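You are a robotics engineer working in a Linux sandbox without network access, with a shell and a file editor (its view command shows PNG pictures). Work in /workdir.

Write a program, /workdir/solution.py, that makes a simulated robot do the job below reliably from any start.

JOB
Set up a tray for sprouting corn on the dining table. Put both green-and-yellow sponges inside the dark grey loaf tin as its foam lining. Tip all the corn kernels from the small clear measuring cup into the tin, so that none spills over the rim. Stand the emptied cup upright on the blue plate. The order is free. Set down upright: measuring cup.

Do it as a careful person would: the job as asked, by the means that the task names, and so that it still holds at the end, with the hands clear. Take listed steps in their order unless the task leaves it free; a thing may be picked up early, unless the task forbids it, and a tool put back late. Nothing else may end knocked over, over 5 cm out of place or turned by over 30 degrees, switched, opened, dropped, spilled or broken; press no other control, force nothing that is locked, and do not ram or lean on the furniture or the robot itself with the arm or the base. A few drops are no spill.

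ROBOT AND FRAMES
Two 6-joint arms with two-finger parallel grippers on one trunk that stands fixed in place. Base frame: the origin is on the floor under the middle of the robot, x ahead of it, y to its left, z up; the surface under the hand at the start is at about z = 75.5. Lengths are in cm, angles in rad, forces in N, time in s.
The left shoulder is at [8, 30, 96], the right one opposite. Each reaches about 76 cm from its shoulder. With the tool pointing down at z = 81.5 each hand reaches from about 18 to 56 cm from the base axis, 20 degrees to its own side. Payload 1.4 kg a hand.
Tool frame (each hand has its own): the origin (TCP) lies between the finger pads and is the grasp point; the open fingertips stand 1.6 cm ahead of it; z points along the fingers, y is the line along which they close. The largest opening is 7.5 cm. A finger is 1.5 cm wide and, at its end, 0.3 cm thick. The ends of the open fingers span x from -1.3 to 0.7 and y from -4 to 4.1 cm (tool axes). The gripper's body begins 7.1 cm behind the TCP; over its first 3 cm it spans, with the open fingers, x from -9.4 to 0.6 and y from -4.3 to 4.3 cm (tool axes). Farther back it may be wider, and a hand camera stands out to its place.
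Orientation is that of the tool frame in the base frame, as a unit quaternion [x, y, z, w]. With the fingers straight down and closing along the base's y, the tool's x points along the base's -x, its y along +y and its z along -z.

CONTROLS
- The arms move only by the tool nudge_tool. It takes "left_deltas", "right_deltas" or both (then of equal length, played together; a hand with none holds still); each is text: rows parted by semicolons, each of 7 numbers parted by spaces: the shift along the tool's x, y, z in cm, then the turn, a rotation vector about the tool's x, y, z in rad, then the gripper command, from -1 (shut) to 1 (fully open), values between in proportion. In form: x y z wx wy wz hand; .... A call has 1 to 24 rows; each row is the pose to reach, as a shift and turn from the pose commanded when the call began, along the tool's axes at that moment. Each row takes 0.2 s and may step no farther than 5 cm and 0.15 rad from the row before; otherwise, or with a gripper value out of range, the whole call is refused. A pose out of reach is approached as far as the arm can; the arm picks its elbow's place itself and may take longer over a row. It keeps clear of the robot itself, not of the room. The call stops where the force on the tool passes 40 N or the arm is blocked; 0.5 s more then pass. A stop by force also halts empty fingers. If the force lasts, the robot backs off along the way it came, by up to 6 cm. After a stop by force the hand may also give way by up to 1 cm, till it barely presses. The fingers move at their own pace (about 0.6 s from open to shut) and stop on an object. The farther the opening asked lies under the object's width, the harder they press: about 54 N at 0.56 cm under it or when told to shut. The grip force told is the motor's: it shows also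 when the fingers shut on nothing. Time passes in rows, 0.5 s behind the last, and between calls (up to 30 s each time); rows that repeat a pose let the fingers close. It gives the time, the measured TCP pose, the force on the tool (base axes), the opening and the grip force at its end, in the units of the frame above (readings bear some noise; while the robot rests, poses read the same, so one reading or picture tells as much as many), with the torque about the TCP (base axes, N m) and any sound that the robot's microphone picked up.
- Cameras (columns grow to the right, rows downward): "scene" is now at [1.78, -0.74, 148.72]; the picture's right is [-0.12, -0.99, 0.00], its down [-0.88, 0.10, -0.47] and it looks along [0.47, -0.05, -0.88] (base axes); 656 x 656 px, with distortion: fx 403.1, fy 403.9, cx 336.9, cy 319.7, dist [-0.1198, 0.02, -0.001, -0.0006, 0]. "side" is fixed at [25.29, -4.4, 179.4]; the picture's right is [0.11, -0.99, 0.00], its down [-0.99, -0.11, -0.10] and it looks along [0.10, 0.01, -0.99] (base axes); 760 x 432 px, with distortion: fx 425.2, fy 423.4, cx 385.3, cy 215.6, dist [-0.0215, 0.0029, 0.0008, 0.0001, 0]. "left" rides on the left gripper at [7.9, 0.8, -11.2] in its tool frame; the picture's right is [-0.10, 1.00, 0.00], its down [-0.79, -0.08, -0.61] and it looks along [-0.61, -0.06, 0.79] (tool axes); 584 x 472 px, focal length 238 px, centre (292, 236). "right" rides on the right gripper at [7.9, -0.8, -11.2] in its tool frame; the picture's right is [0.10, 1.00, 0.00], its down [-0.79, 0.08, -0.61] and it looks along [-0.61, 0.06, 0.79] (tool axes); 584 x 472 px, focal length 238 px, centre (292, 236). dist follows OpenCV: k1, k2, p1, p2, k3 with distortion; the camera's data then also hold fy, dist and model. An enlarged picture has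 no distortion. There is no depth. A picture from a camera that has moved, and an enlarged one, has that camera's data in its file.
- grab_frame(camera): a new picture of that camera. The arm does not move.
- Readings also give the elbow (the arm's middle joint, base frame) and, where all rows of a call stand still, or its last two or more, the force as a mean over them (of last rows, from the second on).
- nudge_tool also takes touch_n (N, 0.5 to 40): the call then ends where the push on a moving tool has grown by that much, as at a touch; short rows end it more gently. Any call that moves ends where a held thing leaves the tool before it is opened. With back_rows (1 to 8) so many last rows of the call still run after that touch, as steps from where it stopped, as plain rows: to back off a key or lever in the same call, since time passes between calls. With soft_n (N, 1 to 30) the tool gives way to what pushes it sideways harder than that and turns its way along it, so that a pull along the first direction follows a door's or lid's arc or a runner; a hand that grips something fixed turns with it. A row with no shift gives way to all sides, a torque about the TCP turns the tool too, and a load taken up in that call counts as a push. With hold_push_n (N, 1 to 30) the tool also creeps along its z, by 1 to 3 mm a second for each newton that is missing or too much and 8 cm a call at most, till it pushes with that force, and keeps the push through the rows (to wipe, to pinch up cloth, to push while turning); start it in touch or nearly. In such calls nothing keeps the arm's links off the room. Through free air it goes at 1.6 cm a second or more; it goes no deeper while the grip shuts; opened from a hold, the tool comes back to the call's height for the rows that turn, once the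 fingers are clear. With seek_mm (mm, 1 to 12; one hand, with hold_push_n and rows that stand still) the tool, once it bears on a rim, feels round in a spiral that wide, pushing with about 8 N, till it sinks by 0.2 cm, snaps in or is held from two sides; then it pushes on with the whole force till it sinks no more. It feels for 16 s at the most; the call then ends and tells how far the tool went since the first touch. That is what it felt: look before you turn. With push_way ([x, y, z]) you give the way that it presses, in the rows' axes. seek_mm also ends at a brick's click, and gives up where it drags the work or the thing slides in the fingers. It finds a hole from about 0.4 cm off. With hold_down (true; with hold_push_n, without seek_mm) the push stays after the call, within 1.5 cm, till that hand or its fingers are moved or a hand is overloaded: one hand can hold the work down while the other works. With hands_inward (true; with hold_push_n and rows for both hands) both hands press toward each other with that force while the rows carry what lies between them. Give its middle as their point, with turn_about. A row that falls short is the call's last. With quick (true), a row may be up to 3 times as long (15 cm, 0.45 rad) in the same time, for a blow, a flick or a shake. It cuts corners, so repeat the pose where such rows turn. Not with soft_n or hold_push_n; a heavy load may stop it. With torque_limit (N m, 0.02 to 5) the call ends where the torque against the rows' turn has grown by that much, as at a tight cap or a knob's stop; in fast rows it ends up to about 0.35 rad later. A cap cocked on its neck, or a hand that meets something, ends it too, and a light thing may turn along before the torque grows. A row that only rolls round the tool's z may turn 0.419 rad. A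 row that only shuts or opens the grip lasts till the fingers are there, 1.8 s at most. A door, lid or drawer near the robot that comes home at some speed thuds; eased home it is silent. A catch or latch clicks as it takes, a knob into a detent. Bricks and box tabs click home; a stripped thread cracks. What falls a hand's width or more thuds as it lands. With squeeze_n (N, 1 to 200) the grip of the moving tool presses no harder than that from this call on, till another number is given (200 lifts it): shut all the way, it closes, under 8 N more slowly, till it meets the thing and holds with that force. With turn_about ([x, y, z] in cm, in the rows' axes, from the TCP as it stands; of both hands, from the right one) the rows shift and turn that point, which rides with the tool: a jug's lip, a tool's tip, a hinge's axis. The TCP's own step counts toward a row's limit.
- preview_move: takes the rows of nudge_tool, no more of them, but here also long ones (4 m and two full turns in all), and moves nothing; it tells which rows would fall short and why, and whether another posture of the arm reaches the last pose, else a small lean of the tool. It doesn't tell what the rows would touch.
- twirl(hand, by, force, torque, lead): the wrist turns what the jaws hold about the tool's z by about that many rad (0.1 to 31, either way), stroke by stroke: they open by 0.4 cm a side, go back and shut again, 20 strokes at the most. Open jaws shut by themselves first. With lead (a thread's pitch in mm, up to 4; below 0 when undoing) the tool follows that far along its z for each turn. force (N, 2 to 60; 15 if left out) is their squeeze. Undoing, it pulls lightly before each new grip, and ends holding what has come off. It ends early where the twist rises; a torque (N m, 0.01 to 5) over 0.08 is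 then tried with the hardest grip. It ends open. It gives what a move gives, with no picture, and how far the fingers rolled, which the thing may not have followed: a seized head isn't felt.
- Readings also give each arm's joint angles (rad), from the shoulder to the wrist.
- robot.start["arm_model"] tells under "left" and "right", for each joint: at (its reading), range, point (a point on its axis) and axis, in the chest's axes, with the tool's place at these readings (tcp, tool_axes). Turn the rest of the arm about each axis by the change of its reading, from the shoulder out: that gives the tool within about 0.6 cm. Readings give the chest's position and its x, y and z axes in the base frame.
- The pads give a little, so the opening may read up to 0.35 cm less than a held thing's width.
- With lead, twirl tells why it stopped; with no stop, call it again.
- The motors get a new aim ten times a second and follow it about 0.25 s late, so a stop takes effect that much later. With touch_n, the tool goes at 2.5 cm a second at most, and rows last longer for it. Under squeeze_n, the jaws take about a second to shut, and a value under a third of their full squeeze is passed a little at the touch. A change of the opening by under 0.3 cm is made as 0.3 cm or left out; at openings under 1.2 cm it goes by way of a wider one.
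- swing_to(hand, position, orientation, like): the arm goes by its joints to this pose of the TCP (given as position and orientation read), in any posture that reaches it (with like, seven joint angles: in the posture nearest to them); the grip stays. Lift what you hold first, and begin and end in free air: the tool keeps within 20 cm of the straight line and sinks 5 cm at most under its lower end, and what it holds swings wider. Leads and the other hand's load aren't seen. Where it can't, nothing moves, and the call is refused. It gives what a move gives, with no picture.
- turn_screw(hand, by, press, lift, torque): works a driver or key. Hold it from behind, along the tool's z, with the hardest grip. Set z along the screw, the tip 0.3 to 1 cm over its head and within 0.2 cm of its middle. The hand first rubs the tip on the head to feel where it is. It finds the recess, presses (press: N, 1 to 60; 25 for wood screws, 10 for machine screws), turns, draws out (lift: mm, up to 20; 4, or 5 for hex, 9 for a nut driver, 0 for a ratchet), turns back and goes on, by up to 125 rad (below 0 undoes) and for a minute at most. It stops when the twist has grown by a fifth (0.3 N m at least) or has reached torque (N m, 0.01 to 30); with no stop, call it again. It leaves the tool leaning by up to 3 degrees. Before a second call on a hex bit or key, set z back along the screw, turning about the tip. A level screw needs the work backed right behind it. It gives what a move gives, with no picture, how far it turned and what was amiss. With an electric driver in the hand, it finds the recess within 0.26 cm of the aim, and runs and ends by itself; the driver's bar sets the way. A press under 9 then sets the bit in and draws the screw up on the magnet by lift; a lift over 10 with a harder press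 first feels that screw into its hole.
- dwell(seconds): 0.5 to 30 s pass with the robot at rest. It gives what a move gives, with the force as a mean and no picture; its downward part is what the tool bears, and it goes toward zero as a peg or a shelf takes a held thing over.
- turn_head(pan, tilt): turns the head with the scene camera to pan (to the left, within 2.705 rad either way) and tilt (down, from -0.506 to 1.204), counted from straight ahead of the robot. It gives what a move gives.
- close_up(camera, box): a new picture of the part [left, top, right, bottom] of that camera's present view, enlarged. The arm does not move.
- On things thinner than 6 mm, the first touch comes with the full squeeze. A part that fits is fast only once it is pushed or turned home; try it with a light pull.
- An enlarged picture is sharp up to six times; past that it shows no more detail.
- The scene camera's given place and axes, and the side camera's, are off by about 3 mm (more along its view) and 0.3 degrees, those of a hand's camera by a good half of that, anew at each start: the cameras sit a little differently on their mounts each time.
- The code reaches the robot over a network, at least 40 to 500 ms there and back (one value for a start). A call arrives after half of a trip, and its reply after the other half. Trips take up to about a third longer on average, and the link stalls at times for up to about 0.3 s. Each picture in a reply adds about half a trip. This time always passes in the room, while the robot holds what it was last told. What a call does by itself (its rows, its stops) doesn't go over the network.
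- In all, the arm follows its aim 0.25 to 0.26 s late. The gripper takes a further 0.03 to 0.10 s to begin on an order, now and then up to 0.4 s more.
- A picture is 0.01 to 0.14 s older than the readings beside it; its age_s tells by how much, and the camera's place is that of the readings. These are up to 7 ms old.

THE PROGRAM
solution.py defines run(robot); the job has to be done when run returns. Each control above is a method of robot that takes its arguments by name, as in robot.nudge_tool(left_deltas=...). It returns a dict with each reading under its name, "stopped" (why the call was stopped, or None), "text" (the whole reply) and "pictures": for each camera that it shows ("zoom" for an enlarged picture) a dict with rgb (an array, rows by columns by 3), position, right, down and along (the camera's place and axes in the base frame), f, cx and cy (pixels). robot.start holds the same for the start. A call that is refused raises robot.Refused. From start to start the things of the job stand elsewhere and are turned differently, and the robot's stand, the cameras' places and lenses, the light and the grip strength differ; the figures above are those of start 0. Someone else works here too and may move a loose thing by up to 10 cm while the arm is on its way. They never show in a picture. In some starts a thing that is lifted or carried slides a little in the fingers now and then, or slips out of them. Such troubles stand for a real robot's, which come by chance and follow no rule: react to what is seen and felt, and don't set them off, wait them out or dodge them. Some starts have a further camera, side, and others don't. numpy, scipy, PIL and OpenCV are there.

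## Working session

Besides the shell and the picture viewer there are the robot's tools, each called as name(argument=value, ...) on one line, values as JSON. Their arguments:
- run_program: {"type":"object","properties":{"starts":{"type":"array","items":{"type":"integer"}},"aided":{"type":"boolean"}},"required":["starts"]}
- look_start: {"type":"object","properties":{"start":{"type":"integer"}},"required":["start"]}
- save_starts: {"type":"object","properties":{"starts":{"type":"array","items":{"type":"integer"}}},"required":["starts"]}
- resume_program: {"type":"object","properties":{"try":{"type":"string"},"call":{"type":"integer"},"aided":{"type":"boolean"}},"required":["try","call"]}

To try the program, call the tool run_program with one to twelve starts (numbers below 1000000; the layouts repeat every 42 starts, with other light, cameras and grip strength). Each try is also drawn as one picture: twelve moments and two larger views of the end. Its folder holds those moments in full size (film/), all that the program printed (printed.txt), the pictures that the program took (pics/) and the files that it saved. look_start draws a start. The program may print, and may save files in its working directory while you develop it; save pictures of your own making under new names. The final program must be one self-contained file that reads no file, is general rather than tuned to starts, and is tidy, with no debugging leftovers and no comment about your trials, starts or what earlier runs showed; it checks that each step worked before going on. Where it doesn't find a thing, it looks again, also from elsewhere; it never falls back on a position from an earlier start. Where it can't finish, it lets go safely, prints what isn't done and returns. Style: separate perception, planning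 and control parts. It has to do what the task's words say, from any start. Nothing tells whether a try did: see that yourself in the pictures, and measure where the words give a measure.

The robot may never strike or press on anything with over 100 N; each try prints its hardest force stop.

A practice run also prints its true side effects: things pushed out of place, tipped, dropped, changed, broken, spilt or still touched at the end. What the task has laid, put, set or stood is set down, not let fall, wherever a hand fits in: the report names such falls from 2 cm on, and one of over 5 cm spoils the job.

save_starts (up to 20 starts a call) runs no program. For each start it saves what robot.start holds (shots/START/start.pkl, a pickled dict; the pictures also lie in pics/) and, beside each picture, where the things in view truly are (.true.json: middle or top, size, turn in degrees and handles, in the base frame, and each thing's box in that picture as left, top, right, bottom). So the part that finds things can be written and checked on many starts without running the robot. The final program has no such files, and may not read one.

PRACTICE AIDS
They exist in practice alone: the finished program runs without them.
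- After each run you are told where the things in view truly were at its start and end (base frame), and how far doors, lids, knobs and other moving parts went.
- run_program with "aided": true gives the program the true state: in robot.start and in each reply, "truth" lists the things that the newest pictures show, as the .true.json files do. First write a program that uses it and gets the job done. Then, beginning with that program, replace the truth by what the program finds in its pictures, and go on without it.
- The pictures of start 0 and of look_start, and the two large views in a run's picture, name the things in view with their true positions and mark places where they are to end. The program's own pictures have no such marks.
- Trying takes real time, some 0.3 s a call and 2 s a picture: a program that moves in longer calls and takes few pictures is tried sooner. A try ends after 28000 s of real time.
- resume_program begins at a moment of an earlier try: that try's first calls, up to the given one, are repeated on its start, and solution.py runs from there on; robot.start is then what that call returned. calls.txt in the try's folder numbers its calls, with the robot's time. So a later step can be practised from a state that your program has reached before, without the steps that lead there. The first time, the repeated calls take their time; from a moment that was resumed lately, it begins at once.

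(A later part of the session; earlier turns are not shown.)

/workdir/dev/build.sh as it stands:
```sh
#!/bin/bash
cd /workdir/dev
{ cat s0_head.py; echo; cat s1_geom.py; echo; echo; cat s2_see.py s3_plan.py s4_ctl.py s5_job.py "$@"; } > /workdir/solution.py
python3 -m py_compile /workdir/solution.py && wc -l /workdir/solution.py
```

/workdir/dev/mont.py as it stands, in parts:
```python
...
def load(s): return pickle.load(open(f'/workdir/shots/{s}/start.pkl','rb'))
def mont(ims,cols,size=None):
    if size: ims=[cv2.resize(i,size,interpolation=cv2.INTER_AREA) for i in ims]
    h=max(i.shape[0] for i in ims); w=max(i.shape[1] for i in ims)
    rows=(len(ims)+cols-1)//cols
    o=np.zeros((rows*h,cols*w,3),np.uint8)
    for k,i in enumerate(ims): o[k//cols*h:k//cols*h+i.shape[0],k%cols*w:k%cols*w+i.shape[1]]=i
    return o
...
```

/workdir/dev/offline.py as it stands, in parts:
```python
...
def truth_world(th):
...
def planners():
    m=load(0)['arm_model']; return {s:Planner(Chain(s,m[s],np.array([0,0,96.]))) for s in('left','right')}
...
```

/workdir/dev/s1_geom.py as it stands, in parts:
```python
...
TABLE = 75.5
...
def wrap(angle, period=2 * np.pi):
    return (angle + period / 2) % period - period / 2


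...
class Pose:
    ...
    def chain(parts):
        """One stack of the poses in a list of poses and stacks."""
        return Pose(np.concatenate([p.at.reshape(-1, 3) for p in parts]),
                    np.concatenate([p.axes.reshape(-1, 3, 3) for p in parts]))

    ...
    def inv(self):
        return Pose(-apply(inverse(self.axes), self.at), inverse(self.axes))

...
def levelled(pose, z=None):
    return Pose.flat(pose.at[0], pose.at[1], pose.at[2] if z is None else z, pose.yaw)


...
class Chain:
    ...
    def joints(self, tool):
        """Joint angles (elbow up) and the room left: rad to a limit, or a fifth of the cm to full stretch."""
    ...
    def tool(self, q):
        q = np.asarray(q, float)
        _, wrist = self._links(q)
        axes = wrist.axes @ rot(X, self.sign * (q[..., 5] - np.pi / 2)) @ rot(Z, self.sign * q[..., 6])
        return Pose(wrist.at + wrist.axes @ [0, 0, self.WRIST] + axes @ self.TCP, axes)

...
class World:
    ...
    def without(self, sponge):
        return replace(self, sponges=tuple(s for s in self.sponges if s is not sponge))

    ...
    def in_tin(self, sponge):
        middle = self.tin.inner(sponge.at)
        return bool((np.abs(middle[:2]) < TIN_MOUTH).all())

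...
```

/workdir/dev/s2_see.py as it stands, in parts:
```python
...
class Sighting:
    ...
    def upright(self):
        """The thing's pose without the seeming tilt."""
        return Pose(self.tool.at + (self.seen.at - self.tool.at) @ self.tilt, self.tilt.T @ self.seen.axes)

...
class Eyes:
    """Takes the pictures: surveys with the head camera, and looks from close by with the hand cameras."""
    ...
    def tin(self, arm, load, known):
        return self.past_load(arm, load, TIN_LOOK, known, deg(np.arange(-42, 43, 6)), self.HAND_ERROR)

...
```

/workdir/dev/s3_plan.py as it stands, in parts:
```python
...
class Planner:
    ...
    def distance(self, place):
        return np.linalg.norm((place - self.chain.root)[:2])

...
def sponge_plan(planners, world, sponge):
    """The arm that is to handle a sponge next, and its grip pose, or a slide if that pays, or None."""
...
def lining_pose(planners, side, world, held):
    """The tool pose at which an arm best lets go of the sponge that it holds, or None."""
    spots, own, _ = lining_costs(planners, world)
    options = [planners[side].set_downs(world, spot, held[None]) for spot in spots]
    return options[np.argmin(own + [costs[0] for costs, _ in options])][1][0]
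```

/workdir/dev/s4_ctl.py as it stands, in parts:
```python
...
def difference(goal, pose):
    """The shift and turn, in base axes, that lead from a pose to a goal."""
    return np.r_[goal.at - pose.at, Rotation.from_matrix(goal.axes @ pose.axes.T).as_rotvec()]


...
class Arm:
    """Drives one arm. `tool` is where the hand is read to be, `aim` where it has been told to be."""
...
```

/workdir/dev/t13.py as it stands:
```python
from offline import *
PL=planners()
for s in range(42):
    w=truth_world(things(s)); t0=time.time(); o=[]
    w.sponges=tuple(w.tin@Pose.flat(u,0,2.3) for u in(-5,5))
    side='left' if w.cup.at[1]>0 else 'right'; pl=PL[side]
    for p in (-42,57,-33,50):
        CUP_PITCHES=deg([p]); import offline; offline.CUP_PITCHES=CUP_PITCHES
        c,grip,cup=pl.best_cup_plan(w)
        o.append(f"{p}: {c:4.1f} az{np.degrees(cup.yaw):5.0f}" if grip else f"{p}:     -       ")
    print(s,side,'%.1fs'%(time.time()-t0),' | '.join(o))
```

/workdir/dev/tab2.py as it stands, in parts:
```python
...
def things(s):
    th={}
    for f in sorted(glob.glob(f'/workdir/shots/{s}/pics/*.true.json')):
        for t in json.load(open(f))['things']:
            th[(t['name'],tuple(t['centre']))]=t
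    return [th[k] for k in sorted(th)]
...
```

```bash
cd /workdir/dev; cat d_aid.py lg.py pr.sh mont.py; ls /workdir /workdir/*/ | head -80; nproc; free -g
```

```text
import pickle, traceback
np.set_printoptions(precision=2, suppress=True, linewidth=200)
LOG = []
def t_things(r):
    t = r.get('truth') or []
    return t if isinstance(t, list) else t['things']
def t_yaw(t):
    c = np.array(t['corners'])[:, :2]
    e = sorted([c[(i+1) % 4]-c[i] for i in range(4)], key=lambda v: -np.linalg.norm(v))
    return np.arctan2(e[0][1], e[0][0])
def t_world(th):
    w = World(); sp = []; cyl = []; tt = None
    for t in th:
        c = t['centre']; n = t['name']
        if n == 'loaf tin': w.tin = Pose.flat(c[0], c[1], TABLE, deg(t['yaw']))
        elif n == 'side plate': w.plate = Pose.flat(c[0], c[1], TABLE)
        elif n == 'measuring beaker': w.cup = Pose.flat(c[0], c[1], t['foot_top_z'][0])
        elif n == 'sponge': sp.append(Pose.flat(c[0], c[1], c[2], t_yaw(t)))
        elif n == 'serving turntable': cyl.append((c[0], c[1], 13.2, 78.3)); tt = np.array(c)
        elif 'shaker' in n: cyl.append((c[0], c[1], t['size'][0]/2, t['foot_top_z'][1]))
    w.sponges = tuple(sp)
    if tt is None:
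        tt = np.array([72., 30, 0]) if w.tin.at[1] > 15 else np.array([68.6, -26.2, 0]) if w.tin.at[1] > -17 else None
        print('no turntable'); cyl.append((tt[0], tt[1], 13.2, 78.3))
    ty = {0: deg(-135), 1: deg(-90), 2: deg(-180)}[0 if -35 < tt[1] < 0 else 1 if tt[1] > 0 else 2]
    fr = Pose.flat(tt[0], tt[1], TABLE, ty+np.pi/2)
    g = fr@Pose.flat(-12, 40, 0); cyl.append((g.at[0], g.at[1], 3.3, 84.5))
    corner = np.array([0, -90, TABLE]); P = np.stack(np.meshgrid(np.arange(120), np.arange(200), np.arange(20), indexing='ij'), -1)+corner
    d = np.min([box_distance(np.stack([np.hypot(P[..., 0]-x, P[..., 1]-y), P[..., 2]-z+20], -1), [r, 20]) for x, y, r, z in cyl], 0)
    w.clutter = Field(d, corner)
    L = fr.inner(P[:, :, 0].astype(float)); w.top = Field(np.minimum(L[..., 0]+44, L[..., 1]+35), corner[:2])
    return w
def t_brief(th):
    return [(t['name'], t['centre'], t.get('tilt', t.get('top_z')), round(np.degrees(t_yaw(t))) if 'corners' in t else t.get('yaw')) for t in th if 'shaker' not in t['name'] and 'turnt' not in t['name']]
def pk(p): return None if p is None else (p.at, p.axes)

class Eyes:
    def __init__(self, robot): self.robot = robot
    def shot(self, tag, cam, arm=None, **extra):
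        r = self.robot.grab_frame(camera=cam); pic = r['pictures'][cam]
        LOG.append(dict(tag=tag, cam=cam, pic=pic, truth=t_things(r), tool=pk(arm.tool) if arm else None, opening=arm.opening if arm else None, **{k: pk(v) for k, v in extra.items()}))
        print('  shot', len(LOG)-1, tag, t_brief(t_things(r)))
        return t_things(r), (View(pic, tool=arm.tool, opening=arm.opening) if arm else None)
    def survey(self, known):
        th, _ = self.shot('survey', 'scene')
        return t_world(th+[t for t in t_things(self.robot.start) if 'shaker' in t['name'] or 'turnt' in t['name']])
    def sponge(self, arm, expected):
        th, view = self.shot('sponge', arm.side, arm, sponge=expected)
        s = sponge_near(view, expected)
        if s is not None: print('   seen', s.at, np.degrees(s.yaw), 'up', s.axes[:, 2], 'in tool', (arm.tool.inv()@s).at)
        return s
    def held_sponge(self, arm, held):
        s = self.sponge(arm, arm.tool@held)
        return held if s is None else arm.tool.inv()@s
    def tin(self, arm, tin):
        th, view = self.shot('tin', arm.side, arm, tin=tin)
        for t in th:
            if t['name'] == 'loaf tin': return Pose.flat(t['centre'][0], t['centre'][1], TABLE, tin.yaw+wrap(deg(t['yaw'])-tin.yaw, np.pi))
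        return tin
    def tin_and_sponge(self, arm, tin, held):
        th, view = self.shot('tin+sponge', arm.side, arm, tin=tin, sponge=arm.tool@held)
        s = sponge_near(view, arm.tool@held)
        if s is not None: print('   seen', s.at, np.degrees(s.yaw), 'up', s.axes[:, 2], 'in tool', (arm.tool.inv()@s).at)
        return tin, held if s is None else arm.tool.inv()@s
    def cup(self, arm, cup):
        th, view = self.shot('cup', arm.side, arm, cup=cup)
        for t in th:
            if t['name'] == 'measuring beaker': return Pose.flat(t['centre'][0], t['centre'][1], t['foot_top_z'][0], cup.yaw)
        return cup
    def held_cup(self, arm, held):
        self.shot('held cup', arm.side, arm, cup=arm.tool@held)
        print('   tilt by tool', np.degrees(np.arccos((arm.tool@held).axes[2, 2])), (arm.tool@held).outer(np.array([[0, 0, 3.75]])))

_play0 = Arm._play
def _play(self, poses, **o):
    try: _play0(self, poses, **o)
    finally:
        d = difference(self.tool, self.aim)
        print(f' t{self.now:.1f} {self.side} n{len(poses)} at{self.tool.at} off{d[:3]} {np.degrees(d[3:]).round(1)} F{self.force} w{self.opening} gf{self.gf} room{self.chain.joints(self.aim)[1]:.2f}')
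Arm._play = _play
_read0 = Arm.read
def _read(self, r):
    _read0(self, r); self.now = r['time']; self.gf = r[self.side+'_gripper_force']
    if r.get('stopped') or 'sound' in r.get('text', '') or 'short' in r.get('text', ''): print(r['text'])
Arm.read = _read
_run0 = run
def run(robot):
    try: _run0(robot)
    except Exception: traceback.print_exc(file=__import__('sys').stdout)
    finally: pickle.dump(LOG, open('log.pkl', 'wb'))
import sys,pickle,glob,cv2,numpy as np
from mont import mont
def log(run): return pickle.load(open(glob.glob(f'/workdir/runs/{run}*')[0]+'/log.pkl','rb'))
if __name__=='__main__':
    L=log(sys.argv[1]); cols=int(sys.argv[2]); size=int(sys.argv[3]); ims=[]
    for k in (map(int,sys.argv[4].split(',')) if len(sys.argv)>4 else range(len(L))):
        im=L[k]['pic']['rgb'][:,:,::-1].copy(); s=size/im.shape[1]; im=cv2.resize(im,None,fx=s,fy=s,interpolation=cv2.INTER_AREA)
        cv2.putText(im,f"{k} {L[k]['tag']}",(4,16),0,.55,(0,255,255),1); ims.append(im)
    cv2.imwrite('/tmp/a.png',mont(ims,cols))
#!/bin/bash
grep -v "^right_\|^chest\|^head\|^left_\|^time" /workdir/runs/$1*/printed.txt | sed "s/, ('side plate'[^)]*)//; s/, ('juice glass'[^)]*)//; s/'//g; s/measuring beaker/cup/; s/loaf tin/tin/" | cut -c1-200
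import pickle,sys,numpy as np,cv2
def load(s): return pickle.load(open(f'/workdir/shots/{s}/start.pkl','rb'))
def mont(ims,cols,size=None):
    if size: ims=[cv2.resize(i,size,interpolation=cv2.INTER_AREA) for i in ims]
    h=max(i.shape[0] for i in ims); w=max(i.shape[1] for i in ims)
    rows=(len(ims)+cols-1)//cols
    o=np.zeros((rows*h,cols*w,3),np.uint8)
    for k,i in enumerate(ims): o[k//cols*h:k//cols*h+i.shape[0],k%cols*w:k%cols*w+i.shape[1]]=i
    return o
if __name__=='__main__':
    cam=sys.argv[1]; ss=[int(a) for a in sys.argv[3:]]
    ims=[]
    for s in ss:
        d=load(s)['pictures']
        if cam not in d: continue
        im=d[cam]['rgb'][:,:,::-1].copy()
        if cam=='scene': im=im[:460]
        cv2.putText(im,str(s),(5,25),0,0.9,(0,255,255),2); ims.append(im)
    cv2.imwrite(sys.argv[2],mont(ims,3))
/workdir:
__pycache__
dev
pics
runs
shots
solution.py
start0

/workdir/__pycache__/:
solution.cpython-313.pyc

/workdir/dev/:
build.sh
d_aid.py
d_collect.py
ex1.py
ex2.py
exlib.py
kin.py
lg.py
mont.py
offline.py
p_geom.py
pm.py
pr.sh
s0_head.py
s1_geom.py
s2_old.py
s2_see.py
s3_plan.py
s4_ctl.py
s5_job.py
sv.py
t10.py
t11.py
t12.py
t13.py
t14.py
t15.py
t16.py
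t17.py
t18.py
t19.py
t20.py
t21.py
t3.py
t4.py
t5.py
t6.py
t7.py
t8.py
t9.py
tab.py
tab2.py

/workdir/pics/:

/workdir/runs/:
004_start0
005_start0
006_start1
006_start2
007_start1
007_start2
009_start2
010_start11
010_start17
010_start18
010_start24
010_start26
010_start3
010_start34
010_start4
010_start40
010_start5
010_start6
010_start9

/workdir/shots/:
2
               total        used        free      shared  buff/cache   available
Mem:               3           0           3           0           0           3
Swap:              0           0           0
```

```bash
cd /workdir/dev; cat > d_aid.py <<'EOF'


import pickle, traceback, sys, time as _time
np.set_printoptions(precision=2, suppress=True, linewidth=200)
LOG = []
def t_things(r):
    t = r.get('truth') or []
    return t if isinstance(t, list) else t['things']
def t_yaw(t):
    c = np.array(t['corners'])[:, :2]
    e = sorted([c[(i+1) % 4]-c[i] for i in range(4)], key=lambda v: -np.linalg.norm(v))
    return np.arctan2(e[0][1], e[0][0])
def t_brief(th):
    return [(t['name'], t['centre'], t.get('tilt', t.get('top_z')), round(np.degrees(t_yaw(t))) if 'corners' in t else t.get('yaw')) for t in th if t['name'] in ('sponge', 'loaf tin', 'measuring beaker', 'side plate')]
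def pk(p): return None if p is None else (p.at, p.axes)
def show(p):
    if p is None: return 'None'
    if isinstance(p, Sighting): return f'seen {show(p.seen)} upright {p.upright.at} shift {p.upright.at - p.known.at} moved {p.moved}'
    if isinstance(p, Pose): return f'{p.at} yaw{np.degrees(p.yaw):.0f} up{p.axes[:, 2]}'
    if isinstance(p, World): return f'tin {show(p.tin)} | plate {show(p.plate)} | cup {show(p.cup)} corn {p.corn} | ' + ' | '.join('sp ' + show(s) for s in p.sponges)
    if isinstance(p, tuple): return '(' + ', '.join(show(x) for x in p) + ')'
    if isinstance(p, Slide): return f'Slide above={p.from_above} from {p.tools.at[2]} to {p.tools.at[-1]} end {show(p.end)}'
    return str(p)[:60]
TAG = ['start', {}]
class Spy:
    def __init__(self, robot): self.r = robot; self.arms = []; self.eyes = None
    def __getattr__(self, name):
        f = getattr(self.r, name)
        if name in ('grab_frame', 'close_up'):
            def g(**k):
                r = f(**k)
                cam, pic = next(iter(r['pictures'].items())) if len(r['pictures']) == 1 else (('zoom', r['pictures']['zoom']) if name == 'close_up' else (k['camera'], r['pictures'][k['camera']]))
                pic = dict(pic); pic['jpg'] = cv2.imencode('.png', pic.pop('rgb'))[1].tobytes()
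                LOG.append(dict(tag=TAG[0], args=TAG[1], cam=cam, pic=pic, truth=t_things(r), gains=getattr(self.eyes, 'gains', None),
                                arms={a.side: dict(tool=pk(a.tool), q=a.q, opening=a.opening) for a in self.arms}))
                print('  shot', len(LOG)-1, cam, TAG[0], t_brief(t_things(r)) if cam != 'zoom' else '')
                return r
            return g
        return f
def wrap_method(cls, name, tag=False):
    f0 = getattr(cls, name)
    def f(self, *a, **k):
        if tag: TAG[:] = [name, [pk(x) if isinstance(x, Pose) else (pk(x.known), pk(x.seen), pk(x.tool)) if isinstance(x, Sighting) else x if isinstance(x, np.ndarray) else None for x in a]]
        t0 = _time.process_time()
        if not tag: print(f'== {name}', show(tuple(x for x in a if isinstance(x, (Pose, Slide)))))
        r = f0(self, *a, **k)
        if tag: print(f'   -> {name} ({_time.process_time()-t0:.1f}s)', show(r))
        return r
    setattr(cls, name, f)
for _n in ('survey', 'sponges_round', 'sponge', 'cup', 'tin', 'plate', 'held_sponge', 'held_cup'): wrap_method(Eyes, _n, True)
for _n in ('look_round_tin', 'let_go', 'slide_sponge', 'take_sponge', 'lay_sponge', 'take_cup', 'pour', 'stand_cup'): wrap_method(Job, _n)
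_best_fit0 = best_fit
def best_fit(fits, least):
    fits = list(fits)
    if fits and TAG[0] != 'survey': print('     fits', [(round(float(f.support), 2), round(float(f.in_sight), 2)) for f in fits][:4])
    return _best_fit0(fits, least)
_play0 = Arm._play
def _play(self, poses, **o):
    try: _play0(self, poses, **o)
    finally:
        d = difference(self.tool, self.aim)
        print(f' t{self.now:.1f} {self.side} n{len(poses)} at{self.tool.at} off{d[:3]} {np.degrees(d[3:]).round(1)} F{self.force} w{self.opening} gf{self.gf} room{self.chain.joints(self.aim)[1]:.2f}')
Arm._play = _play
_read0 = Arm.read
def _read(self, r):
    _read0(self, r); self.now = r['time']; self.gf = r[self.side+'_gripper_force']
    if r.get('stopped') or 'sound' in r.get('text', '') or 'reach' in r.get('text', ''):
        print('   TEXT', ' / '.join(l for l in r['text'].split('\n') if not l.startswith(('left_', 'right_', 'chest', 'head', 'time', 'truth')))[:300])
Arm.read = _read
_einit0 = Eyes.__init__
def _einit(self, robot, arms):
    robot.arms = arms; robot.eyes = self; _einit0(self, robot, arms)
Eyes.__init__ = _einit
_run0 = run
def run(robot):
    try: _run0(Spy(robot))
    except Exception: traceback.print_exc(file=sys.stdout)
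    finally:
        pickle.dump(LOG, open('log.pkl', 'wb'))
        print('\n' * 30 + 'end')
EOF
cat > lg.py <<'EOF'
import sys,pickle,glob,cv2,numpy as np
from mont import mont
def log(run):
    L=pickle.load(open(sorted(glob.glob(f'/workdir/runs/{run}*'),key=len)[0]+'/log.pkl','rb'))
    for e in L:
        if 'jpg' in e['pic']: e['pic']['rgb']=cv2.imdecode(np.frombuffer(e['pic'].pop('jpg'),np.uint8),1)
    return L
if __name__=='__main__':
    L=log(sys.argv[1]); cols=int(sys.argv[2]); size=int(sys.argv[3]); ims=[]
    for k in (map(int,sys.argv[4].split(',')) if len(sys.argv)>4 else range(len(L))):
        im=L[k]['pic']['rgb'][:,:,::-1].copy(); s=size/im.shape[1]; im=cv2.resize(im,None,fx=s,fy=s,interpolation=cv2.INTER_AREA)
        cv2.putText(im,f"{k} {L[k]['tag']}",(4,16),0,.55,(0,255,255),1); ims.append(im)
    cv2.imwrite('/tmp/a.png',mont(ims,cols))
EOF
cat > t16.py <<'EOF'
from offline import *
PL=planners()
for s in (map(int,sys.argv[1:]) if len(sys.argv)>1 else range(42)):
    w=truth_world(things(s)); o=[]
    for n in range(8):
        loose=sorted([p for p in w.sponges if not w.in_tin(p)],key=lambda s:min(p.distance(s.at) for p in PL.values()))
        if not loose: break
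        t0=time.time()
        for sp in loose:
            side,plan=sponge_plan(PL,w,sp)
            if plan is not None: break
        if plan is None: o.append('STUCK'); break
        if isinstance(plan,Slide):
            w.sponges=(plan.end,)+w.without(sp).sponges
            o.append(f"{side[0]} {'drag' if plan.from_above else 'push'} {(plan.end.at-sp.at)[:2].round()} {np.degrees(wrap(plan.end.yaw-sp.yaw)):.0f} ({time.time()-t0:.1f}s)")
        else:
            held=plan.inv()@sp; w=w.without(sp); tool=lining_pose(PL,side,w,held)
            if tool is None: o.append('NO LAY'); break
            end=tool@held; loc=w.tin.inv()@end
            o.append(f"{side[0]} carry tilt{np.degrees(np.arccos(-plan.axes[2,2])):.0f} u{loc.at[0]:.0f} yaw{np.degrees(wrap(loc.yaw,np.pi)):.0f} z{loc.at[2]:.1f} ({time.time()-t0:.1f}s)")
            w.sponges=w.sponges+(levelled(end,TABLE+2.3),)
    print(s,' | '.join(o),flush=True)
EOF
./build.sh d_aid.py; (python3 t13.py > /tmp/t13.txt 2>&1 &); python3 t16.py; cat /tmp/t13.txt
```

```text
1695 /workdir/solution.py
0 r carry tilt35 u4 yaw90 z2.5 (0.9s) | l drag [-11.   7.] 0 (0.8s) | l push [0. 2.] -20 (0.5s) | l carry tilt45 u-5 yaw-90 z2.5 (0.7s)
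1 r carry tilt30 u4 yaw-90 z2.5 (1.0s) | l drag [-13.   1.] 0 (1.0s) | l carry tilt45 u-5 yaw90 z2.5 (0.7s)
2 l carry tilt20 u-4 yaw90 z2.5 (2.0s) | l carry tilt20 u5 yaw90 z2.5 (2.6s)
3 r carry tilt45 u4 yaw90 z2.5 (0.7s) | l drag [-12.   5.] 0 (0.5s) | l carry tilt50 u-4 yaw89 z4.2 (0.5s)
4 l carry tilt10 u-4 yaw90 z2.5 (1.7s) | l carry tilt35 u5 yaw90 z2.5 (2.5s)
5 r push [ 1. -3.] 35 (1.4s) | r carry tilt35 u4 yaw-90 z2.5 (1.0s) | STUCK
6 l carry tilt30 u4 yaw90 z2.5 (0.7s) | l drag [-11.   7.] 0 (0.6s) | l carry tilt40 u-4 yaw90 z2.5 (0.7s)
7 l carry tilt20 u-4 yaw90 z2.5 (1.5s) | l carry tilt22 u4 yaw90 z2.5 (2.2s)
8 r carry tilt35 u4 yaw90 z2.5 (0.9s) | l carry tilt50 u-5 yaw89 z3.5 (0.6s)
9 l carry tilt20 u-4 yaw-90 z2.5 (1.4s) | l carry tilt35 u4 yaw90 z3.1 (2.1s)
10 l carry tilt40 u4 yaw-90 z2.5 (0.9s) | l drag [-12.   5.] 0 (0.6s) | l drag [-8. -6.] 0 (1.7s) | l carry tilt45 u-5 yaw90 z2.5 (0.7s)
11 l carry tilt20 u-4 yaw90 z2.5 (1.5s) | l carry tilt20 u5 yaw90 z2.5 (2.1s)
12 l carry tilt40 u4 yaw-90 z2.5 (0.9s) | l push [ 0. -5.] 65 (0.6s) | l drag [-9.  9.] 0 (1.1s) | l carry tilt45 u-5 yaw90 z2.5 (0.7s)
13 l carry tilt40 u-4 yaw90 z2.5 (1.5s) | l carry tilt36 u5 yaw90 z2.5 (2.1s)
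14 l carry tilt20 u-4 yaw-90 z2.5 (1.3s) | l carry tilt30 u5 yaw-90 z2.5 (2.0s)
15 l carry tilt30 u4 yaw-90 z2.5 (0.9s) | l carry tilt45 u-5 yaw90 z2.5 (0.7s)
16 l carry tilt20 u-4 yaw90 z3.1 (1.5s) | l carry tilt30 u5 yaw90 z2.5 (2.2s)
17 r carry tilt40 u-4 yaw-90 z2.5 (0.7s) | l drag [-12.   5.] 0 (0.6s) | l push [ 2. -1.] -35 (0.5s) | l carry tilt45 u5 yaw-90 z2.5 (0.6s)
18 l carry tilt50 u-4 yaw89 z4.2 (0.3s) | l drag [-8. 11.] 0 (0.5s) | l push [2. 4.] -50 (0.4s) | l carry tilt50 u4 yaw-90 z3.9 (0.6s)
19 l carry tilt25 u-4 yaw90 z2.5 (1.4s) | l carry tilt30 u5 yaw90 z2.5 (2.1s)
20 l carry tilt20 u-4 yaw90 z3.1 (1.5s) | l drag [-3. -2.] 0 (3.6s) | l carry tilt25 u5 yaw-90 z2.5 (2.2s)
21 r carry tilt35 u4 yaw90 z2.5 (0.9s) | l drag [-10.   9.] 0 (1.0s) | l carry tilt45 u-5 yaw90 z2.5 (0.7s)
22 l carry tilt20 u-4 yaw-90 z2.5 (1.2s) | l carry tilt50 u4 yaw-90 z2.5 (1.7s)
23 l carry tilt40 u4 yaw-90 z2.5 (0.9s) | l drag [-8.  6.] 0 (2.1s) | l carry tilt45 u-5 yaw-90 z2.5 (0.7s)
24 r carry tilt25 u-4 yaw-90 z2.8 (1.0s) | r drag [-12.  -5.] 0 (1.3s) | r drag [ 3. -6.] 0 (1.9s) | r carry tilt50 u5 yaw-90 z3.1 (2.2s)
25 r push [ 1. -3.] 35 (0.9s) | r carry tilt40 u4 yaw-90 z2.5 (1.0s) | r push [1. 4.] -50 (0.5s) | r drag [-9. -4.] 0 (0.7s) | r carry tilt35 u-5 yaw0 z3.3 (0.6s)
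26 l carry tilt40 u4 yaw90 z2.5 (0.4s) | l drag [-9.  4.] 0 (1.5s) | l carry tilt50 u-4 yaw-90 z3.2 (0.5s)
27 l carry tilt40 u-4 yaw-90 z2.5 (1.0s) | l drag [-10.   1.] 0 (1.5s) | l carry tilt45 u5 yaw-90 z2.5 (0.7s)
28 l carry tilt40 u4 yaw90 z2.5 (1.0s) | l drag [-9.  9.] 0 (1.3s) | l carry tilt45 u-5 yaw-90 z2.5 (0.7s)
29 l carry tilt20 u-4 yaw-90 z2.5 (1.4s) | l carry tilt20 u5 yaw-90 z2.5 (2.4s)
30 l carry tilt20 u-4 yaw-90 z2.5 (1.8s) | l carry tilt20 u5 yaw-90 z2.5 (2.6s)
31 l carry tilt0 u-4 yaw90 z3.1 (1.8s) | l push [ 2. -2.] 35 (3.1s) | l carry tilt40 u5 yaw90 z2.5 (2.8s)
32 l carry tilt20 u-4 yaw-90 z2.5 (1.7s) | l carry tilt20 u5 yaw90 z2.5 (2.5s)
33 l carry tilt35 u4 yaw90 z2.5 (1.1s) | l drag [-10.   8.] 0 (0.8s) | l carry tilt45 u-5 yaw-90 z2.5 (0.8s)
34 r carry tilt40 u4 yaw-90 z2.5 (1.2s) | r push [1. 4.] -50 (0.5s) | r drag [-9. -4.] 0 (0.8s) | r carry tilt40 u-5 yaw0 z3.4 (0.7s)
35 l carry tilt20 u-4 yaw-90 z2.5 (1.8s) | l carry tilt25 u5 yaw-90 z2.5 (2.7s)
36 r carry tilt20 u4 yaw-90 z2.5 (1.3s) | r drag [ 0. -4.] 0 (1.8s) | r carry tilt40 u-5 yaw0 z3.4 (0.7s)
37 l carry tilt20 u-4 yaw-90 z2.5 (1.9s) | l carry tilt35 u4 yaw90 z2.5 (2.8s)
38 l carry tilt40 u4 yaw90 z2.5 (1.1s) | l drag [-7.  7.] 0 (2.1s) | l carry tilt45 u-5 yaw90 z2.5 (0.9s)
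39 l carry tilt20 u-4 yaw90 z2.5 (1.9s) | l carry tilt40 u5 yaw90 z2.5 (3.0s)
40 r carry tilt40 u4 yaw90 z2.5 (1.1s) | l drag [ 1. 13.] 0 (0.7s) | l drag [-13.  -2.] 0 (0.6s) | l carry tilt50 u-4 yaw-90 z2.8 (0.8s)
41 l carry tilt20 u-4 yaw90 z2.5 (1.9s) | l carry tilt25 u4 yaw-90 z3.1 (2.3s)
0 right 0.2s -42:  4.0 az -105 | 57:  6.5 az   38 | -33:     -        | 50:     -       
1 right 0.2s -42:  3.9 az  -90 | 57:  6.5 az   38 | -33:     -        | 50:     -       
2 left 0.2s -42:     -        | 57:  4.7 az   68 | -33:     -        | 50:     -       
3 right 0.2s -42:  5.5 az  -98 | 57:     -        | -33:     -        | 50:     -       
4 left 0.4s -42:  6.1 az -112 | 57:  4.2 az   60 | -33:     -        | 50:     -       
5 right 0.1s -42:     -        | 57:  6.5 az   -8 | -33:     -        | 50:     -       
6 right 0.3s -42:  7.3 az -105 | 57:  6.9 az   23 | -33:     -        | 50:     -       
7 left 0.3s -42:  7.4 az -120 | 57:  3.2 az   53 | -33:     -        | 50:     -       
8 right 0.2s -42:  4.8 az -105 | 57:  6.6 az   38 | -33:     -        | 50:     -       
9 left 0.2s -42:     -        | 57:  4.7 az   68 | -33:     -        | 50:     -       
10 right 0.2s -42:  3.9 az  -90 | 57:  6.5 az   38 | -33:     -        | 50:     -       
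11 left 0.4s -42:  5.4 az -105 | 57:  4.0 az   60 | -33:     -        | 50:     -       
12 right 0.3s -42:  4.0 az  -98 | 57:  6.5 az   38 | -33:     -        | 50:     -       
13 left 0.3s -42:     -        | 57:  3.9 az   23 | -33:     -        | 50:     -       
14 left 0.3s -42:  7.8 az  -98 | 57:  4.3 az   68 | -33:     -        | 50:     -       
15 right 0.3s -42:  5.7 az -105 | 57:  6.1 az   23 | -33:     -        | 50:     -       
16 left 0.3s -42:     -        | 57:  3.9 az   68 | -33:     -        | 50:     -       
17 right 0.3s -42:  3.8 az  -98 | 57:     -        | -33:     -        | 50:     -       
18 right 0.2s -42:     -        | 57:     -        | -33:     -        | 50:     -       
19 left 0.3s -42:  6.1 az -112 | 57:  4.0 az   60 | -33:     -        | 50:     -       
20 left 0.3s -42:     -        | 57:  3.3 az   60 | -33:     -        | 50:     -       
21 right 0.3s -42:  4.8 az -105 | 57:  6.6 az   23 | -33:     -        | 50:     -       
22 left 0.3s -42:  5.4 az -120 | 57:  4.1 az   60 | -33:     -        | 50:     -       
23 right 0.2s -42:  4.0 az  -98 | 57:  6.5 az   38 | -33:     -        | 50:     -       
24 right 0.2s -42:  5.0 az  120 | 57:  6.5 az   23 | -33:     -        | 50:     -       
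25 right 0.3s -42:  5.1 az  120 | 57:  6.6 az  -30 | -33:     -        | 50:     -       
26 right 0.2s -42:  8.3 az -105 | 57:     -        | -33:     -        | 50:     -       
27 right 0.3s -42:  4.9 az -112 | 57:  7.7 az   15 | -33:     -        | 50:     -       
28 right 0.2s -42:  3.9 az  -83 | 57:  6.5 az   38 | -33:     -        | 50:     -       
29 left 0.2s -42:     -        | 57:  4.9 az   60 | -33:     -        | 50:     -       
30 left 0.3s -42:     -        | 57:  4.8 az   38 | -33:     -        | 50:     -       
31 left 0.3s -42:  7.0 az -112 | 57:  3.7 az   60 | -33:     -        | 50:     -       
32 left 0.3s -42:  5.7 az -120 | 57:  3.7 az   53 | -33:     -        | 50:     -       
33 right 0.4s -42:  3.6 az  -98 | 57:  6.2 az   38 | -33:     -        | 50:     -       
34 right 0.3s -42:  5.5 az  105 | 57:  6.3 az  -38 | -33:     -        | 50:     -       
35 left 0.3s -42:     -        | 57:  3.7 az  -38 | -33:     -        | 50:     -       
36 right 0.4s -42:  5.4 az  120 | 57:  6.5 az   23 | -33:     -        | 50:     -       
37 left 0.2s -42:     -        | 57:  4.0 az   68 | -33:     -        | 50:     -       
38 right 0.3s -42:  3.9 az  -90 | 57:  6.5 az   38 | -33:     -        | 50:     -       
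39 left 0.2s -42:     -        | 57:  5.0 az   60 | -33:     -        | 50:     -       
40 right 0.3s -42:  4.8 az  -98 | 57:     -        | -33:     -        | 50:     -       
41 left 0.2s -42:     -        | 57:  4.2 az   68 | -33:     -        | 50:     -       
```

run_program(starts=[2], aided=true)

```text
start 2: the program ran to its end; ended at 153 s after 92 calls; force stops 0; side effects: none; picture: runs/011_start2/film.png
truly, at the start (base frame, cm): sponge middle [33.6, 40.2, 77.1]; loaf tin middle [49.0, 37.0, 79.0], turned -90.0 degrees; sponge middle [46.6, 60.2, 77.1]; measuring beaker middle [53.4, 19.3, 79.3], turned -19.0 degrees; side plate middle [36.3, 10.2, 76.6], turned -16.0 degrees; salt shaker middle [69.5, 19.3, 81.5], turned -90.0 degrees; serving turntable middle [72.0, 30.0, 77.7], turned to -0.0 degrees (shut 0.0, open 360.0); pepper shaker middle [74.7, 19.3, 81.5], turned -90.0 degrees
truly, at the end (base frame, cm): sponge middle [49.1, 32.0, 78.1]; loaf tin middle [49.0, 37.0, 79.0], turned -90.0 degrees; sponge middle [49.1, 40.7, 78.1]; measuring beaker middle [36.2, 9.9, 79.8], turned -45.0 degrees; side plate middle [36.3, 10.2, 76.6], turned -16.0 degrees
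truly, parts that move: serving turntable turns from 0 (shut) to 360 (open) degrees: -0 at the start, -0 to -0 on the way, -0 at the end
  0.8 -0.1] F[-1.2  3.5  0.2] w4.88 gf14.0 room0.33
  shot 32 left plate [('sponge', [49.1, 32.0, 78.1], 80.1, -1), ('loaf tin', [49.0, 37.0, 79.0], 0, -90.0), ('sponge', [49.1, 40.7, 78.1], 80.1, 180), ('measuring beaker', [36.0, 10.6, 88.9], 4, -44.0), ('side plate', [36.3, 10.2, 76.6], 0, -16.0)]
     fits [(1.0, 0.49)]
   -> plate (0.1s) seen [35.7   8.03 75.06] yaw-1 up[-0.    0.04  1.  ] upright [35.67  8.62 75.02] shift [ 0.03 -0.81 -0.48] moved False
 t140.3 left n3 at[35.57  8.23 84.71] off[ 0.04 -0.11  0.35] [-0.6 -0.2  0. ] F[-0.8  3.9  2. ] w4.88 gf14.4 room0.33
 t141.3 left n1 at[35.38  8.39 84.25] off[ 0.14 -0.16  0.36] [-0.4 -0.5  0. ] F[0.1 1.  1.1] w4.88 gf14.4 room0.34
  shot 33 left plate [('sponge', [49.1, 32.0, 78.1], 80.1, -1), ('loaf tin', [49.0, 37.0, 79.0], 0, -90.0), ('sponge', [49.1, 40.7, 78.1], 80.1, 180), ('measuring beaker', [36.4, 9.7, 83.1], 2, -44.0), ('side plate', [36.3, 10.2, 76.6], 0, -16.0)]
     fits [(1.0, 0.6)]
   -> plate (0.1s) seen [35.72  8.45 74.96] yaw-1 up[-0.    0.06  1.  ] upright [35.68  8.98 74.97] shift [ 0.05 -0.44 -0.53] moved False
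  shot 34 left held_cup [('sponge', [49.1, 32.0, 78.1], 80.1, -1), ('loaf tin', [49.0, 37.0, 79.0], 0, -90.0), ('sponge', [49.1, 40.7, 78.1], 80.1, 180), ('measuring beaker', [36.4, 9.7, 83.1], 2, -44.0), ('side plate', [36.3, 10.2, 76.6], 0, -16.0)]
     fits [(0.83, 0.6)]
   -> held_cup (0.1s) [ 3.97 -0.1   3.28] yaw-180 up[-0.82  0.01 -0.58]
 t143.6 left n4 at[35.35  8.71 80.93] off[ 0.16 -0.25  0.48] [-0.4 -0.9 -0.2] F[-0.7  2.2  3.5] w4.88 gf14.4 room0.38
 t144.8 left n1 at[35.29  8.79 80.78] off[ 0.1  -0.17  0.33] [-0.3 -0.8 -0.3] F[-1.2  0.8  0.9] w7.49 gf0.0 room0.38
 t146.5 left n4 at[35.24  9.   89.26] off[-0.05  0.21 -0.52] [0.7 0.5 0.1] F[-0.9 -0.5 -2.5] w7.49 gf0.0 room0.37
 t151.3 left n20 at[ 27.58  44.84 132.62] off[ 0.13  0.15 -0.47] [-0.9  0.3 -0. ] F[ 0.9 -2.1 -2. ] w7.49 gf0.0 room0.64
  shot 35 scene survey [('sponge', [49.1, 32.0, 78.1], 80.1, -1), ('loaf tin', [49.0, 37.0, 79.0], 0, -90.0), ('sponge', [49.1, 40.7, 78.1], 80.1, 180), ('measuring beaker', [36.2, 9.9, 79.8], 0, -45.0), ('side plate', [36.3, 10.2, 76.6], 0, -16.0)]
  shot 36 zoom survey 
   -> survey (1.2s) tin [48.51 36.16 75.5 ] yaw90 up[0. 0. 1.] | plate [35.63  9.42 75.5 ] yaw-1 up[0. 0. 1.] | cup [35.76  9.17 76.1 ] yaw0 up[0. 0. 1.] corn False | sp [48.81 31.27 77.8 ] yaw-1 up[ 0.01 -0.01  1.  ] | sp [48.9  40.06 77.84] yaw-3 up[ 0.03 -0.05  1.  ]






























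end
```

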